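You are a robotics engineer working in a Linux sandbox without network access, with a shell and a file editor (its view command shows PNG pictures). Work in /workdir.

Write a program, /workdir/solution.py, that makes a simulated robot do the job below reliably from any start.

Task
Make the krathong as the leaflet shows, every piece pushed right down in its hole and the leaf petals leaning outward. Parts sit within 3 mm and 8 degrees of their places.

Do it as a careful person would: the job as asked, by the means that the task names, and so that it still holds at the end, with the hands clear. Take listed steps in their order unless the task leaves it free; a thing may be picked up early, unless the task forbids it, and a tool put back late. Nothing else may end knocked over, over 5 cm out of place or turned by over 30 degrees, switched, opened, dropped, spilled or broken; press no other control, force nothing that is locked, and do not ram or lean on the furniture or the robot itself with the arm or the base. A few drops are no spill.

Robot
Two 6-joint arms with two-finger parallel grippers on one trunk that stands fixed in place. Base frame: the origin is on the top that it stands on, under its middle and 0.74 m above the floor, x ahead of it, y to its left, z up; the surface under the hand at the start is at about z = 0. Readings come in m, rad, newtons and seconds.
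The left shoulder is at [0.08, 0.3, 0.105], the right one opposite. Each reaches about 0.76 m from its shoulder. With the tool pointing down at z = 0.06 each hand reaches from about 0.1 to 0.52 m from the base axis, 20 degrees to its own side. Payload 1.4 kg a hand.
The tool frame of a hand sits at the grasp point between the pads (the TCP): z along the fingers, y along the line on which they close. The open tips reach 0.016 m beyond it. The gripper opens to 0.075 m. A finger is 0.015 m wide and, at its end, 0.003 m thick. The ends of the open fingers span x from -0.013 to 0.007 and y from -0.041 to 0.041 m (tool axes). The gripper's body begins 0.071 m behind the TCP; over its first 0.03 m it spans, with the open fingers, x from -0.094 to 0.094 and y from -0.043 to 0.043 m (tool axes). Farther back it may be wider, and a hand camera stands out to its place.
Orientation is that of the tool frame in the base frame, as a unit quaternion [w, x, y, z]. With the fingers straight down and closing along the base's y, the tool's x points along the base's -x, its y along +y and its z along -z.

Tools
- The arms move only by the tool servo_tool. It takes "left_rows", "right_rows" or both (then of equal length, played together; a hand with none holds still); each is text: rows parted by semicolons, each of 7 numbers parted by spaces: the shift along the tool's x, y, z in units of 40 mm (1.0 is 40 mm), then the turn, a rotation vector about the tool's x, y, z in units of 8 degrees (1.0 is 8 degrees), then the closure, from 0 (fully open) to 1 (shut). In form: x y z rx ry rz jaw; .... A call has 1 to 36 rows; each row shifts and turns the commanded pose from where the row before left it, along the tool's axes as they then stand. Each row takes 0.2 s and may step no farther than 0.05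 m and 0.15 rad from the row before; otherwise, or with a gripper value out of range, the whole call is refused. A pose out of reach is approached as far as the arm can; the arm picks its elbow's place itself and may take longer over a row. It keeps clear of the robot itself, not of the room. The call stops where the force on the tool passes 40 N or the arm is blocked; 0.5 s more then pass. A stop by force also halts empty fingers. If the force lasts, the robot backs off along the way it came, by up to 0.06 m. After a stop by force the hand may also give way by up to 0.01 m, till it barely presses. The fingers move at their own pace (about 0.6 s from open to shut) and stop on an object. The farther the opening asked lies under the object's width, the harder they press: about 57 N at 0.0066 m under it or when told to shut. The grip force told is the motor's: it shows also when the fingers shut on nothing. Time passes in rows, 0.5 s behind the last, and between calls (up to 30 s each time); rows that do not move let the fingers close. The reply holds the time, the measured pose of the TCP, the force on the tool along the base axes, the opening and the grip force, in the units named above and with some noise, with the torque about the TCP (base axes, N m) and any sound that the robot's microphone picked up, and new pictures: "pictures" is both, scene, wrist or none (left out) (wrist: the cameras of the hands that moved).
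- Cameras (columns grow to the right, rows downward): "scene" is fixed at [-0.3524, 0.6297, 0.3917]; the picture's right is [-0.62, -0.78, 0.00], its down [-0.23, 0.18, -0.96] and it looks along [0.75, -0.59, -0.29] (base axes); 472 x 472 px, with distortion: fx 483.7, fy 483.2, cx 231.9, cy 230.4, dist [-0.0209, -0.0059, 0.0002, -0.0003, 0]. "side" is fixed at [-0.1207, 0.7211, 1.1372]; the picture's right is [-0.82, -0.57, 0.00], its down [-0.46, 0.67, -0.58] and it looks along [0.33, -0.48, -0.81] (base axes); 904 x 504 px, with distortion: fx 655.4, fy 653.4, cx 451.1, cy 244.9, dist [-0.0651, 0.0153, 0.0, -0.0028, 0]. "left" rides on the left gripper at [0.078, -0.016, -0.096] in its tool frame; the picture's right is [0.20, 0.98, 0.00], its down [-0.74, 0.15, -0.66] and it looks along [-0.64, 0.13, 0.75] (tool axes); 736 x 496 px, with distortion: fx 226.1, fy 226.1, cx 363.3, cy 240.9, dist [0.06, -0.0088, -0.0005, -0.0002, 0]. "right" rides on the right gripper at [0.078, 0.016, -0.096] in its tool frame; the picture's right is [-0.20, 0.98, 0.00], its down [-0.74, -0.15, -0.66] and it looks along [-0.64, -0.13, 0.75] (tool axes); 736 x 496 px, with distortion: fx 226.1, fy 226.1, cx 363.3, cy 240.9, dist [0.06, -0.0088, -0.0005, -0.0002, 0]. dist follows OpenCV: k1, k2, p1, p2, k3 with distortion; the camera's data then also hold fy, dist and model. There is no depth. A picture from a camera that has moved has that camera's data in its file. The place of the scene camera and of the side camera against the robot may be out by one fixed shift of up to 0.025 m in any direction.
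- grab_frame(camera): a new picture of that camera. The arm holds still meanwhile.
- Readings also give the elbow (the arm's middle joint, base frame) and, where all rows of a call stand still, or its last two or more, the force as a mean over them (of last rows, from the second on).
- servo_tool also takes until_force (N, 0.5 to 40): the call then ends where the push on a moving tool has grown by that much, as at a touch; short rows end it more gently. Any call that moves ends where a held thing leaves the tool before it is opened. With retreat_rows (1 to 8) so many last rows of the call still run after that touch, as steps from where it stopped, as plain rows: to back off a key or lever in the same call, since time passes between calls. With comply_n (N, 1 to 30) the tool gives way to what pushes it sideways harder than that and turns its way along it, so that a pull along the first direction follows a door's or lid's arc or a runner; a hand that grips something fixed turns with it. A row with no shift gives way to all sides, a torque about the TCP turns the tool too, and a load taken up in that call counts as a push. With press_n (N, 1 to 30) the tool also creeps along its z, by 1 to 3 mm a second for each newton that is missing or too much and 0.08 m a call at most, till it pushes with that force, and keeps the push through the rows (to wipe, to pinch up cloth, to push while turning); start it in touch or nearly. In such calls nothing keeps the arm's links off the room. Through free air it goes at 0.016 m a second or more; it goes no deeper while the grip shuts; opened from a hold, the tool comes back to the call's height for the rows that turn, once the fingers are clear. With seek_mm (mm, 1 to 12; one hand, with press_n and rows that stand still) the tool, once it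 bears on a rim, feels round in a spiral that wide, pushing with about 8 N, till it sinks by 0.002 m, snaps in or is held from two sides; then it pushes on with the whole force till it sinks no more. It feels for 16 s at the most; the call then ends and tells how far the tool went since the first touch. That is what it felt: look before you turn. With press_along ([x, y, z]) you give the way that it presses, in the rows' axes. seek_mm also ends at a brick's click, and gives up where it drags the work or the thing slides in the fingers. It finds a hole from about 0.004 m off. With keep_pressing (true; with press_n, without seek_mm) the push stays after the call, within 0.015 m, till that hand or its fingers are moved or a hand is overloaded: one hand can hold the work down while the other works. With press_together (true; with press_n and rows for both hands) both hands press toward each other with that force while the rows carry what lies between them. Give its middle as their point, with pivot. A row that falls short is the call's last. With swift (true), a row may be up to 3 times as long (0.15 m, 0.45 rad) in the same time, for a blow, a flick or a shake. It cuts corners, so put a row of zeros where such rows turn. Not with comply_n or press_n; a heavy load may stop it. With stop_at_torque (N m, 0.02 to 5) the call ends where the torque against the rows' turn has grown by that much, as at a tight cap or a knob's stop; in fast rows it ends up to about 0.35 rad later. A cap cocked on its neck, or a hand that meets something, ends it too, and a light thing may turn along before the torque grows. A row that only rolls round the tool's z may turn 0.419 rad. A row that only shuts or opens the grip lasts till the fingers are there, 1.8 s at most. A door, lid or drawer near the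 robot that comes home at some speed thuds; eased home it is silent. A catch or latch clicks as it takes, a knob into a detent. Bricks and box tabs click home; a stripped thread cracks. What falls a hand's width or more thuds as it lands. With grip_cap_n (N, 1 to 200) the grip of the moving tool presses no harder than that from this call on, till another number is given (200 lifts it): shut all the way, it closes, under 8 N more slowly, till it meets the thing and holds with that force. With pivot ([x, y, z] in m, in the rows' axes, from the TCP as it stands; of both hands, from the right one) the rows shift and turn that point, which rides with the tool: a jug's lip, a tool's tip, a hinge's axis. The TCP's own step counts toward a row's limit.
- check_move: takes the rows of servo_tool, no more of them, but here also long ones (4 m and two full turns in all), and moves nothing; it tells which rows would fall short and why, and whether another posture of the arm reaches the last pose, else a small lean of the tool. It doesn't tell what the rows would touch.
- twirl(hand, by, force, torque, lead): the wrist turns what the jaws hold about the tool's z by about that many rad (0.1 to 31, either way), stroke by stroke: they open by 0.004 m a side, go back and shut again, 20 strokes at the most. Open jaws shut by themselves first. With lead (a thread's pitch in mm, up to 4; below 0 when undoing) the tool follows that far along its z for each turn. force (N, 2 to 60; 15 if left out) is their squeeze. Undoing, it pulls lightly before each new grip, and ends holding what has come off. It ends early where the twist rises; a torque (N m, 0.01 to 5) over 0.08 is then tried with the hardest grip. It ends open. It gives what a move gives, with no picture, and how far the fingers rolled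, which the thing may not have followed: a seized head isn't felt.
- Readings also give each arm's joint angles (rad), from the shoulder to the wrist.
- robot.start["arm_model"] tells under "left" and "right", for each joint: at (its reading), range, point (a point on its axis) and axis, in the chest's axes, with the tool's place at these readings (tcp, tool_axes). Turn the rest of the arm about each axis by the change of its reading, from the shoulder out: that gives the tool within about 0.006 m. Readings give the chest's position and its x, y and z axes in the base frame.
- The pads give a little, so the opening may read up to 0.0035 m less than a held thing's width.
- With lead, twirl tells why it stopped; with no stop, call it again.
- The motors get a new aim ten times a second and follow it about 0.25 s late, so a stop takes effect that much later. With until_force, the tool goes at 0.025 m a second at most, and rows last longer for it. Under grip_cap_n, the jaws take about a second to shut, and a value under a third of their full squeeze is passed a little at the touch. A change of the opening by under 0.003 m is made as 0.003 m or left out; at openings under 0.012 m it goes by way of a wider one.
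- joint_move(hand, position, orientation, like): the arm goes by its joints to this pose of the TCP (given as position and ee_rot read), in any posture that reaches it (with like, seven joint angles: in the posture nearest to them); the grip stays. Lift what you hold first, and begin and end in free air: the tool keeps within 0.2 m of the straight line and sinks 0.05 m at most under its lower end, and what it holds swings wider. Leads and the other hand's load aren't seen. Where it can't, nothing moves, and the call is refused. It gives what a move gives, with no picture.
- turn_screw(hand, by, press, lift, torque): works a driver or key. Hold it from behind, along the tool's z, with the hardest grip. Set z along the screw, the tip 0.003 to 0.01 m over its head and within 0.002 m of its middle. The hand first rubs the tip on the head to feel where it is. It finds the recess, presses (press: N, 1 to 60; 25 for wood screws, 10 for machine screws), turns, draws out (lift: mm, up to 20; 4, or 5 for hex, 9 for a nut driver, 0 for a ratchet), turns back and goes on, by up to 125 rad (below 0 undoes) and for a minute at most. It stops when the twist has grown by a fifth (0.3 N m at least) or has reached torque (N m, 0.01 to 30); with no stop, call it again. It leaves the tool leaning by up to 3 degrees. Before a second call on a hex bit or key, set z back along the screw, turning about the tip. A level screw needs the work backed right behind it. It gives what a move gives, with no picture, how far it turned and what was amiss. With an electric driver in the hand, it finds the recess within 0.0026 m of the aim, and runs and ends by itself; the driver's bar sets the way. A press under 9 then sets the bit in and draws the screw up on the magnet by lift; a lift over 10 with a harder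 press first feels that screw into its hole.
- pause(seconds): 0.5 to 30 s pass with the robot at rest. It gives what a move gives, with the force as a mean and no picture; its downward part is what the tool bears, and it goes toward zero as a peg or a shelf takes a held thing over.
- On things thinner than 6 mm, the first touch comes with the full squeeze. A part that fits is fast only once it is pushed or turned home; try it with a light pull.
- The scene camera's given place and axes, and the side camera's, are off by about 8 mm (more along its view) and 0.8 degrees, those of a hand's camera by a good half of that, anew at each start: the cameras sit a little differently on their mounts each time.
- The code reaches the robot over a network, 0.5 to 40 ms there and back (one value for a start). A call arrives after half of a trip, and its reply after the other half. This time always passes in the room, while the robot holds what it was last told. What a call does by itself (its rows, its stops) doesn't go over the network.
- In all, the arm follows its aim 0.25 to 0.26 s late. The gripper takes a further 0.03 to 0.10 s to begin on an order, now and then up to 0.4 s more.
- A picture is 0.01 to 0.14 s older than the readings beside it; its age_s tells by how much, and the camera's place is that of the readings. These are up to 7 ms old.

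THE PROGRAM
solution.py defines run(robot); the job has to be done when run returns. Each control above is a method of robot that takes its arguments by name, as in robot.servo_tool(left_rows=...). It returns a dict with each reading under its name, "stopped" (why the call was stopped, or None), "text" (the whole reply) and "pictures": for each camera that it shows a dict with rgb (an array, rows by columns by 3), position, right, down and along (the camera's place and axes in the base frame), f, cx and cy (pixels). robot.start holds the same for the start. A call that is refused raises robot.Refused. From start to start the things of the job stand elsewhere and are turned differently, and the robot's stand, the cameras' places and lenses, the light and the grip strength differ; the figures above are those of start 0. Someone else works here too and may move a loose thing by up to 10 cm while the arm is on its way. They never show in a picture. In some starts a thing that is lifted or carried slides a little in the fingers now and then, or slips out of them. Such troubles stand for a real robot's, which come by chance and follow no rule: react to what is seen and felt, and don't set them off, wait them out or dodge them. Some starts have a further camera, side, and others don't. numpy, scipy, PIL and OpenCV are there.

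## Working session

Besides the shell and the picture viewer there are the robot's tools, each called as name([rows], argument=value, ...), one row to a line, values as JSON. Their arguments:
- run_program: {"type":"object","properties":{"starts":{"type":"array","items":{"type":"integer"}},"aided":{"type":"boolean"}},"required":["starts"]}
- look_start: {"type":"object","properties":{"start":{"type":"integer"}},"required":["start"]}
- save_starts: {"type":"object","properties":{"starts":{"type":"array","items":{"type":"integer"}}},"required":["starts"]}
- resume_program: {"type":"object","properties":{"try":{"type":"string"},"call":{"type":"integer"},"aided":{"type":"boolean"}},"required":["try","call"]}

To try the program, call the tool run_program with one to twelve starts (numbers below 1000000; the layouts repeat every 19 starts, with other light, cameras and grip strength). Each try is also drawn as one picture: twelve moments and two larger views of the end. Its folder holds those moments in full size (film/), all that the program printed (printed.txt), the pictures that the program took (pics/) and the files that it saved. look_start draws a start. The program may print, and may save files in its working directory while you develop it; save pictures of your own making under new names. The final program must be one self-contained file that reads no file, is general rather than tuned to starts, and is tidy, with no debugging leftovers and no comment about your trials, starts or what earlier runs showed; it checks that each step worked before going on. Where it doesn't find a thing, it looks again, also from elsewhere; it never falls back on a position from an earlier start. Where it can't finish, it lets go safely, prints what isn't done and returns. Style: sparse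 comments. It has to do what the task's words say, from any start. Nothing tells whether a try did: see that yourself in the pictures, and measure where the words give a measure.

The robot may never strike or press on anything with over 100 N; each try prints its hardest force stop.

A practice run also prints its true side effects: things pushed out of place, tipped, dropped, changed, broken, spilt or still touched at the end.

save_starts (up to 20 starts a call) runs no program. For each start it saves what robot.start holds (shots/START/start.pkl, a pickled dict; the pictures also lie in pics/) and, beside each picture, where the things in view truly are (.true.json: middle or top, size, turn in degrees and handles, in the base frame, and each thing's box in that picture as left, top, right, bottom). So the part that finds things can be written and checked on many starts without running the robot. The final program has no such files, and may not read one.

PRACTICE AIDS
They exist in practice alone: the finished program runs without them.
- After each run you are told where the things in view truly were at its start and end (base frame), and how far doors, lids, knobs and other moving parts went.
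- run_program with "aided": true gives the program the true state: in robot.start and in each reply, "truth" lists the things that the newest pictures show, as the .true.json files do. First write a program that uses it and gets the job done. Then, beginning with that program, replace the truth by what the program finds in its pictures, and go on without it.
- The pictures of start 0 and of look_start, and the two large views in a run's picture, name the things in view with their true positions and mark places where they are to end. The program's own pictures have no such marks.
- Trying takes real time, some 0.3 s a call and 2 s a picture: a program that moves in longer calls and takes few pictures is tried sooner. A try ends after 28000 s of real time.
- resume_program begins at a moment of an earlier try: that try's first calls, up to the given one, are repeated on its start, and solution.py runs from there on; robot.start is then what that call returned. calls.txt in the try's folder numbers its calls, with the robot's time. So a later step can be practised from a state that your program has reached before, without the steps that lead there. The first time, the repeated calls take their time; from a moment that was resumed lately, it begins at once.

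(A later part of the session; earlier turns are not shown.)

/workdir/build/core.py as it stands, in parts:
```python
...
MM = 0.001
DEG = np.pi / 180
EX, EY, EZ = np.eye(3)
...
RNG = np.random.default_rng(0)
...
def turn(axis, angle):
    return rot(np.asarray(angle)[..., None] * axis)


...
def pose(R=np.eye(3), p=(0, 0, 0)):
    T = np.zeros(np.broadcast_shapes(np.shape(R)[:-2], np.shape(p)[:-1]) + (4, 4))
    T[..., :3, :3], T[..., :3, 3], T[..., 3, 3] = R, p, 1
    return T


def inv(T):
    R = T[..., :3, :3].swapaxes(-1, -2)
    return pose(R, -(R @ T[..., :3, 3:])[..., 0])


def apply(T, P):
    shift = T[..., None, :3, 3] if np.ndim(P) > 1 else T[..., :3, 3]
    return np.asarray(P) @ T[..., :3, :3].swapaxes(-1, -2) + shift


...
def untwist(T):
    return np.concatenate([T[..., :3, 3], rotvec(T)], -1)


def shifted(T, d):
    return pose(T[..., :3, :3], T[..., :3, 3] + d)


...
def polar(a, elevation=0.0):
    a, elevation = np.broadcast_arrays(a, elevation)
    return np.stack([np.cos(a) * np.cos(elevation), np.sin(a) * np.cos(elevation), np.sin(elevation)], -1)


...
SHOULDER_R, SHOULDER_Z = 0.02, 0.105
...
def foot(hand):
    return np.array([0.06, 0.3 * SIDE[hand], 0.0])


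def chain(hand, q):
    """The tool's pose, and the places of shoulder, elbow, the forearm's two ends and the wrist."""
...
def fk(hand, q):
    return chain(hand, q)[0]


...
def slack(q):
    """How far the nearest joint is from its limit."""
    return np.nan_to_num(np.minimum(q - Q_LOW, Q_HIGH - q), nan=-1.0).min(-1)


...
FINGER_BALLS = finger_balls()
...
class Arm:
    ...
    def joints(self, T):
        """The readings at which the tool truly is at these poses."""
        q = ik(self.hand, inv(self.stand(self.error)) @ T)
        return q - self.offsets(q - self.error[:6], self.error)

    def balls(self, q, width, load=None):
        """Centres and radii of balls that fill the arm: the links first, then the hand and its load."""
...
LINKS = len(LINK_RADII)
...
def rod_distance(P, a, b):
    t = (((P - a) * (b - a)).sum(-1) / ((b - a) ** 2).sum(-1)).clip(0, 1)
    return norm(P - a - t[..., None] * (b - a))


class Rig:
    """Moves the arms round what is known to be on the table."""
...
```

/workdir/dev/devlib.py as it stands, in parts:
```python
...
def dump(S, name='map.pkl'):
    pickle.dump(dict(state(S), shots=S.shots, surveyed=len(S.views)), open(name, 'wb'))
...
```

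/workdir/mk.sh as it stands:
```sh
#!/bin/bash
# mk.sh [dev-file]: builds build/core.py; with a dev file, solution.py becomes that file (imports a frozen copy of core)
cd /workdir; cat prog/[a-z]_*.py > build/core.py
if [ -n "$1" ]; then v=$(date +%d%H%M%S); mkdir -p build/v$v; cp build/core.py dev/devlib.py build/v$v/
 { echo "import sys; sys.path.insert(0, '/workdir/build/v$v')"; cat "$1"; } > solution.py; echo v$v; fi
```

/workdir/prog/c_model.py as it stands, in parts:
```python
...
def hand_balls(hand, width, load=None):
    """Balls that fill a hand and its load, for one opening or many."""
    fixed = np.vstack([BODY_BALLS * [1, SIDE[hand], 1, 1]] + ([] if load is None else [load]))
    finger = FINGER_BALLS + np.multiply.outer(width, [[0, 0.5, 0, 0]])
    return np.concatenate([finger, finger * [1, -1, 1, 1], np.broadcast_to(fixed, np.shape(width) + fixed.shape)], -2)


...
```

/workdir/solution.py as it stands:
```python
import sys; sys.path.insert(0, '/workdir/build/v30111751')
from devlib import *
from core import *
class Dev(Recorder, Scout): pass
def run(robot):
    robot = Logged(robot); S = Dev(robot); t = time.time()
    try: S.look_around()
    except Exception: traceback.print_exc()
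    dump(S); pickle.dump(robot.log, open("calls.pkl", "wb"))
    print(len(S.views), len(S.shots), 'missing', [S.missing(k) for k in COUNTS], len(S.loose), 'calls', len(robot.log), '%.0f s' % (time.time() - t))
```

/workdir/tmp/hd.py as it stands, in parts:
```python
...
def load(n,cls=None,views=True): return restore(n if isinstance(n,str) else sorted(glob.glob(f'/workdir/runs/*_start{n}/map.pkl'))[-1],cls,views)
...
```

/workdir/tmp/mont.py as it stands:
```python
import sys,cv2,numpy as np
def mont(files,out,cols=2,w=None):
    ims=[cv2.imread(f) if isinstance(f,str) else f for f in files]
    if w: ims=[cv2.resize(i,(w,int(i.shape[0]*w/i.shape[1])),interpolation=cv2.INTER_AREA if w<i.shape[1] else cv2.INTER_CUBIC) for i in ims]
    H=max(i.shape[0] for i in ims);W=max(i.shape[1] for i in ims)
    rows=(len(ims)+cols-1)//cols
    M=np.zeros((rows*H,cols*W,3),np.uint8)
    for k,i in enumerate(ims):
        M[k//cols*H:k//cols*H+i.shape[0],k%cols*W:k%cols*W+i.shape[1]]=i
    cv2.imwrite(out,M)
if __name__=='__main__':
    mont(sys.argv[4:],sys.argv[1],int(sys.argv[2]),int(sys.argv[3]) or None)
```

```bash
cd /workdir; cat > dev/guard.py <<'E'
from devlib import *
from core import *
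def run(robot):
    S = Rig(robot); arm = S.left; out = []
    n = 60000
    a = RNG.uniform(-.8, .8, n); P = foot('left') + RNG.uniform(.06, .14, (n, 1)) * polar(a) + [0, 0, .02]
    R = turn(EZ, a) @ turn(EY, RNG.uniform(-.1, .8, n)) @ turn(EX, RNG.normal(0, .3, n)) @ turn(EZ, RNG.uniform(-np.pi, np.pi, n)) @ np.diag([-1., 1, -1])
    T = pose(R, P); q = arm.joints(T); k = slack(q) > .05; T, q, a = T[k][:3000], q[k][:3000], a[k][:3000]
    c, r = arm.balls(q, .03); hand = c[:, LINKS:]
    f = (rod_distance(hand, foot('left'), foot('left') + SHOULDER_Z * EZ) - .042 - r[LINKS:]); u = (rod_distance(hand, c[:, :1], c[:, 6:7]) - .045 - r[LINKS:])
    g = np.minimum(f, u); T0 = fk('left', arm.q)
    for k in np.flatnonzero((g.min(1) > -.04) & (g.min(1) < .01))[:260]:
        way = np.array([T0, shifted(T[k], .09 * polar(a[k])), T[k]]); steps = untwist(inv(way[:-1]) @ way[1:]) / np.repeat([40 * MM, 8 * DEG], 3)
        rep = robot.check_move(left_rows=';'.join(' '.join('%.5f' % v for v in [*s, .6]) for s in steps))
        out.append((T[k], q[k], f[k].min(), u[k].min(), g[k].argmin(), next((v for key, v in rep.items() if 'short' in key), '')))
    pickle.dump(out, open('guard.pkl', 'wb'))
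E
./mk.sh dev/guard.py
```

```text
v30114653
```

run_program(starts=[0])

```text
start 0: the program ran to its end; ended at 2 s after 260 calls; force stops 0; side effects: none; picture: runs/022_start0/film.png
truly, at the start (base frame, m): krathong base middle [0.363, 0.012, 0.02], turned -91.0 degrees; marigold flower middle [0.325, -0.245, 0.032], turned -85.0 degrees; marigold flower middle [0.27, -0.305, 0.035], turned -90.0 degrees; marigold flower middle [0.202, -0.343, 0.023], turned 17.0 degrees; globe amaranth flower middle [0.335, -0.129, 0.022], turned -157.0 degrees; globe amaranth flower middle [0.474, -0.338, 0.031], turned -66.0 degrees; globe amaranth flower middle [0.397, -0.434, 0.031], turned -14.0 degrees; folded leaf petal middle [0.141, 0.356, 0.004], turned 114.0 degrees; folded leaf petal middle [0.21, 0.261, 0.013], turned -178.0 degrees; folded leaf petal middle [0.216, 0.162, 0.016], turned -170.0 degrees; folded leaf petal middle [0.339, 0.382, 0.056], turned -87.0 degrees; folded leaf petal middle [0.343, 0.297, 0.056], turned -87.0 degrees; folded leaf petal middle [0.341, 0.155, 0.024], turned -12.0 degrees; folded leaf petal middle [0.424, 0.386, 0.056], turned -87.0 degrees; folded leaf petal middle [0.483, 0.322, 0.012], turned 141.0 degrees; folded leaf petal middle [0.38, 0.185, 0.016], turned -162.0 degrees
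truly, at the end (base frame, m): krathong base middle [0.363, 0.012, 0.02], turned -91.0 degrees; marigold flower middle [0.325, -0.245, 0.032], turned -85.0 degrees; marigold flower middle [0.27, -0.305, 0.035], turned -90.0 degrees; marigold flower middle [0.202, -0.343, 0.023], turned 17.0 degrees; globe amaranth flower middle [0.335, -0.129, 0.022], turned -157.0 degrees; globe amaranth flower middle [0.474, -0.338, 0.031], turned -66.0 degrees; globe amaranth flower middle [0.397, -0.434, 0.031], turned -14.0 degrees; folded leaf petal middle [0.141, 0.356, 0.004], turned 114.0 degrees; folded leaf petal middle [0.21, 0.261, 0.013], turned -178.0 degrees; folded leaf petal middle [0.216, 0.162, 0.016], turned -170.0 degrees; folded leaf petal middle [0.339, 0.382, 0.056], turned -87.0 degrees; folded leaf petal middle [0.343, 0.297, 0.056], turned -87.0 degrees; folded leaf petal middle [0.341, 0.155, 0.024], turned -12.0 degrees; folded leaf petal middle [0.424, 0.386, 0.056], turned -87.0 degrees; folded leaf petal middle [0.483, 0.322, 0.012], turned 141.0 degrees; folded leaf petal middle [0.38, 0.185, 0.016], turned -162.0 degrees
```

```bash
cd /workdir/tmp; cat > t27.py <<'E'
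from hd import *
import re
o=pickle.load(open(sorted(glob.glob('/workdir/runs/*/guard.pkl'))[-1],'rb'));print(Counter(re.sub(r'[\d.]{3,}','#',str(x[5]))[:110] for x in o).most_common(6));nf=2*len(FINGER_BALLS)
part=lambda b:'finger' if b<nf else 'body' if b<nf+30 else 'motor' if b<nf+34 else 'cam'
for pt in ('finger','body','motor','cam'):
  for w in ('foot','upper'):
    L=[x for x in o if part(x[4])==pt and (x[2]<x[3])==(w=='foot') and 'row 1' not in str(x[5])]
    print(pt,w,'refused',sorted(round(min(x[2:4])*1e3) for x in L if x[5])[-8:],'ok',sorted(round(min(x[2:4])*1e3) for x in L if not x[5])[:10])
E
python t27.py
```

```text
[("row 2 (row 2: the arm would meet the robot's body; short by # m and # rad; no clear posture reaches the last p", 201), ('', 54), ('row 1, 2 (row 1: joint 6 at its end (1 is at the shoulder); short by # m and # rad; no clear posture reaches t', 5)]
finger foot refused [2, 2, 3, 3, 4, 7, 8, 10] ok [5, 7]
finger upper refused [-4, -4, 0, 1, 3, 4, 5, 9] ok []
body foot refused [] ok []
body upper refused [8, 8, 9, 9, 9, 9, 9, 10] ok [7]
motor foot refused [] ok []
motor upper refused [] ok []
cam foot refused [] ok []
cam upper refused [-6, -6, -5, -5, 0, 4, 6, 7] ok [-17, -14, -14, -13, -13, -12, -12, -11, -11, -11]
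```

```bash
cd /workdir; sed -i 's/RNG.uniform(.06, .14, (n, 1))/RNG.uniform(.06, .19, (n, 1))/; s/(g.min(1) > -.04) \& (g.min(1) < .01))\[:260\]/(g.min(1) > -.02) \& (g.min(1) < .05))[:900]/; s/\[:3000\]/[:9000]/g' dev/guard.py; ./mk.sh dev/guard.py
```

```text
v30114807
```

run_program(starts=[0])

```text
start 0: the program ran to its end; ended at 7 s after 900 calls; force stops 0; side effects: none; picture: runs/023_start0/film.png
truly, at the start (base frame, m): krathong base middle [0.363, 0.012, 0.02], turned -91.0 degrees; marigold flower middle [0.325, -0.245, 0.032], turned -85.0 degrees; marigold flower middle [0.27, -0.305, 0.035], turned -90.0 degrees; marigold flower middle [0.202, -0.343, 0.023], turned 17.0 degrees; globe amaranth flower middle [0.335, -0.129, 0.022], turned -157.0 degrees; globe amaranth flower middle [0.474, -0.338, 0.031], turned -66.0 degrees; globe amaranth flower middle [0.397, -0.434, 0.031], turned -14.0 degrees; folded leaf petal middle [0.141, 0.356, 0.004], turned 114.0 degrees; folded leaf petal middle [0.21, 0.261, 0.013], turned -178.0 degrees; folded leaf petal middle [0.216, 0.162, 0.016], turned -170.0 degrees; folded leaf petal middle [0.339, 0.382, 0.056], turned -87.0 degrees; folded leaf petal middle [0.343, 0.297, 0.056], turned -87.0 degrees; folded leaf petal middle [0.341, 0.155, 0.024], turned -12.0 degrees; folded leaf petal middle [0.424, 0.386, 0.056], turned -87.0 degrees; folded leaf petal middle [0.483, 0.322, 0.012], turned 141.0 degrees; folded leaf petal middle [0.38, 0.185, 0.016], turned -162.0 degrees
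truly, at the end (base frame, m): krathong base middle [0.363, 0.012, 0.02], turned -91.0 degrees; marigold flower middle [0.325, -0.245, 0.032], turned -85.0 degrees; marigold flower middle [0.27, -0.305, 0.035], turned -90.0 degrees; marigold flower middle [0.202, -0.343, 0.023], turned 17.0 degrees; globe amaranth flower middle [0.335, -0.129, 0.022], turned -157.0 degrees; globe amaranth flower middle [0.474, -0.338, 0.031], turned -66.0 degrees; globe amaranth flower middle [0.397, -0.434, 0.031], turned -14.0 degrees; folded leaf petal middle [0.141, 0.356, 0.004], turned 114.0 degrees; folded leaf petal middle [0.21, 0.261, 0.013], turned -178.0 degrees; folded leaf petal middle [0.216, 0.162, 0.016], turned -170.0 degrees; folded leaf petal middle [0.339, 0.382, 0.056], turned -87.0 degrees; folded leaf petal middle [0.343, 0.297, 0.056], turned -87.0 degrees; folded leaf petal middle [0.341, 0.155, 0.024], turned -12.0 degrees; folded leaf petal middle [0.424, 0.386, 0.056], turned -87.0 degrees; folded leaf petal middle [0.483, 0.322, 0.012], turned 141.0 degrees; folded leaf petal middle [0.38, 0.185, 0.016], turned -162.0 degrees
```

```bash
cd /workdir/tmp; cat > t27.py <<'E'
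from hd import *
o=sum((pickle.load(open(f,'rb')) for f in glob.glob('/workdir/runs/*/guard.pkl')),[]);o=[x for x in o if 'row 1' not in x[5]]
T=np.array([x[0] for x in o]);q=np.array([x[1] for x in o]);bad=np.array([bool(x[5]) for x in o]);print(len(o),bad.sum())
pts=chain('left',q)[1];F=foot('left')
def gapof(B,top,up):
    P=apply(T,B[:,:3]);return (rod_distance(P,F,F+top*EZ)-B[:,3]).min(1) if not up else (rod_distance(P,pts[:,:1],pts[:,1:2])-B[:,3]).min(1)
def best(*gs):
    x=min((optimize.minimize(lambda x:np.logaddexp(0,np.where(bad,1,-1)*np.min([g-a for g,a in zip(gs,x)],0)/.001).mean(),np.full(len(gs),s),method='Nelder-Mead') for s in (.03,.05,.07)),key=lambda r:r.fun).x
    m=np.min([g-a for g,a in zip(gs,x)],0);return (x*1e3).round(),((m<0)!=bad).sum(),(m[bad].max()*1e3).round(),(m[~bad].min()*1e3).round()
nf=2*len(FINGER_BALLS)
for w in (.03,.075):
  B=hand_balls('left',w)
  for top in (.03,.06,.105,.14):
    print(w,top,best(gapof(B[:nf],top,0),gapof(B[nf:nf+34],top,0),gapof(B[nf+34:],top,0)),best(gapof(B[:nf],top,0),gapof(B[nf:nf+34],top,0),gapof(B[nf+34:],top,0),gapof(B[:nf+34],top,1)))
E
python t27.py
```

```text
1110 551
0.03 0.03 (array([ 76.,  30., 109.]), np.int64(211), np.float64(40.0), np.float64(-32.0)) (array([ 54., 102., 111.,  66.]), np.int64(133), np.float64(28.0), np.float64(-33.0))
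0.03 0.06 (array([57., 94., 89.]), np.int64(132), np.float64(30.0), np.float64(-26.0)) (array([ 54., -41.,  89.,  67.]), np.int64(129), np.float64(27.0), np.float64(-25.0))
0.03 0.105 (array([58., 84., 63.]), np.int64(116), np.float64(32.0), np.float64(-20.0)) (array([53., 84., 62., 67.]), np.int64(106), np.float64(27.0), np.float64(-19.0))
0.03 0.14 (array([58., 84., 52.]), np.int64(110), np.float64(32.0), np.float64(-20.0)) (array([54., 85., 52., 66.]), np.int64(103), np.float64(27.0), np.float64(-20.0))
0.075 0.03 (array([ 62.,  33., 110.]), np.int64(191), np.float64(33.0), np.float64(-33.0)) (array([ 50.,  51., 112.,  49.]), np.int64(163), np.float64(32.0), np.float64(-34.0))
0.075 0.06 (array([58., 69., 89.]), np.int64(163), np.float64(32.0), np.float64(-29.0)) (array([48., 88., 90., 47.]), np.int64(135), np.float64(30.0), np.float64(-26.0))
0.075 0.105 (array([48., 84., 64.]), np.int64(116), np.float64(30.0), np.float64(-19.0)) (array([48., 82., 63., 47.]), np.int64(112), np.float64(30.0), np.float64(-18.0))
0.075 0.14 (array([48., 83., 53.]), np.int64(115), np.float64(30.0), np.float64(-19.0)) (array([47., 80., 54., 47.]), np.int64(107), np.float64(31.0), np.float64(-18.0))
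```

```bash
cd /workdir/tmp; cat > t28.py <<'E'
from hd import *
import re
o=sum((pickle.load(open(f,'rb')) for f in glob.glob('/workdir/runs/*/guard.pkl')),[]);o=[x for x in o if 'row 1' not in x[5]]
print(Counter(re.sub(r'[\d.]{3,}','#',x[5]) for x in o).most_common(5))
T=np.array([x[0] for x in o]);q=np.array([x[1] for x in o]);bad=np.array([bool(x[5]) for x in o]);F=foot('left')
# where the shoulder is, seen from the tool
pts=chain('left',q)[1];S_=apply(inv(T),(F+.07*EZ)[None])[:,0]*1e3
im=np.full((520,1040,3),255,np.uint8)
for k,(lo,hi) in enumerate(((-200,-45),(-45,50))):
  for s,b in zip(S_,bad):
    if lo<s[2]<hi: cv2.circle(im,(int(260+520*k+s[0]*1.3),int(260-s[1]*1.3)),3,(0,0,255) if b else (0,160,0),-1)
  cv2.rectangle(im,(int(260+520*k-94*1.3),int(260-45*1.3)),(int(260+520*k+5*1.3),int(260+45*1.3)),(0,0,0));cv2.circle(im,(int(260+520*k+88*1.3),int(260+18*1.3)),18,(0,0,0))
cv2.imwrite('m.png',im);print(np.percentile(S_[:,2],[0,25,50,75,100]))
E
python t28.py
```

```text
[('', 559), ("row 2 (row 2: the arm would meet the robot's body; short by # m and # rad; no clear posture reaches the last pose from here)", 239), ("row 2 (row 2: the arm would meet the robot's body; short by # m and # rad; no clear posture reaches the last pose from here; it does with the tool turned by [-#, #, #] rad about the base axes)", 135), ("row 2 (row 2: the arm would meet the robot's body; short by # m and # rad; no clear posture reaches the last pose from here; it does with the tool turned by [-#, #, -#] rad about the base axes)", 58), ("row 2 (row 2: the arm would meet the robot's body; short by # m and # rad; no clear posture reaches the last pose from here; it does with the tool turned by [#, #, #] rad about the base axes)", 56)]
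[-63.04 -34.52 -15.36   3.59  58.09]
```

```bash
cd /workdir; wc -l prog/*.py dev/*.py
```

```text
  173 prog/a_kin.py
  335 prog/b_fit.py
  136 prog/c_model.py
  259 prog/d_rig.py
  172 prog/e_see.py
  215 prog/f_find.py
  201 prog/g_scout.py
  259 prog/h_plan.py
   65 dev/devlib.py
   16 dev/guard.py
    9 dev/survey.py
 1840 total
```

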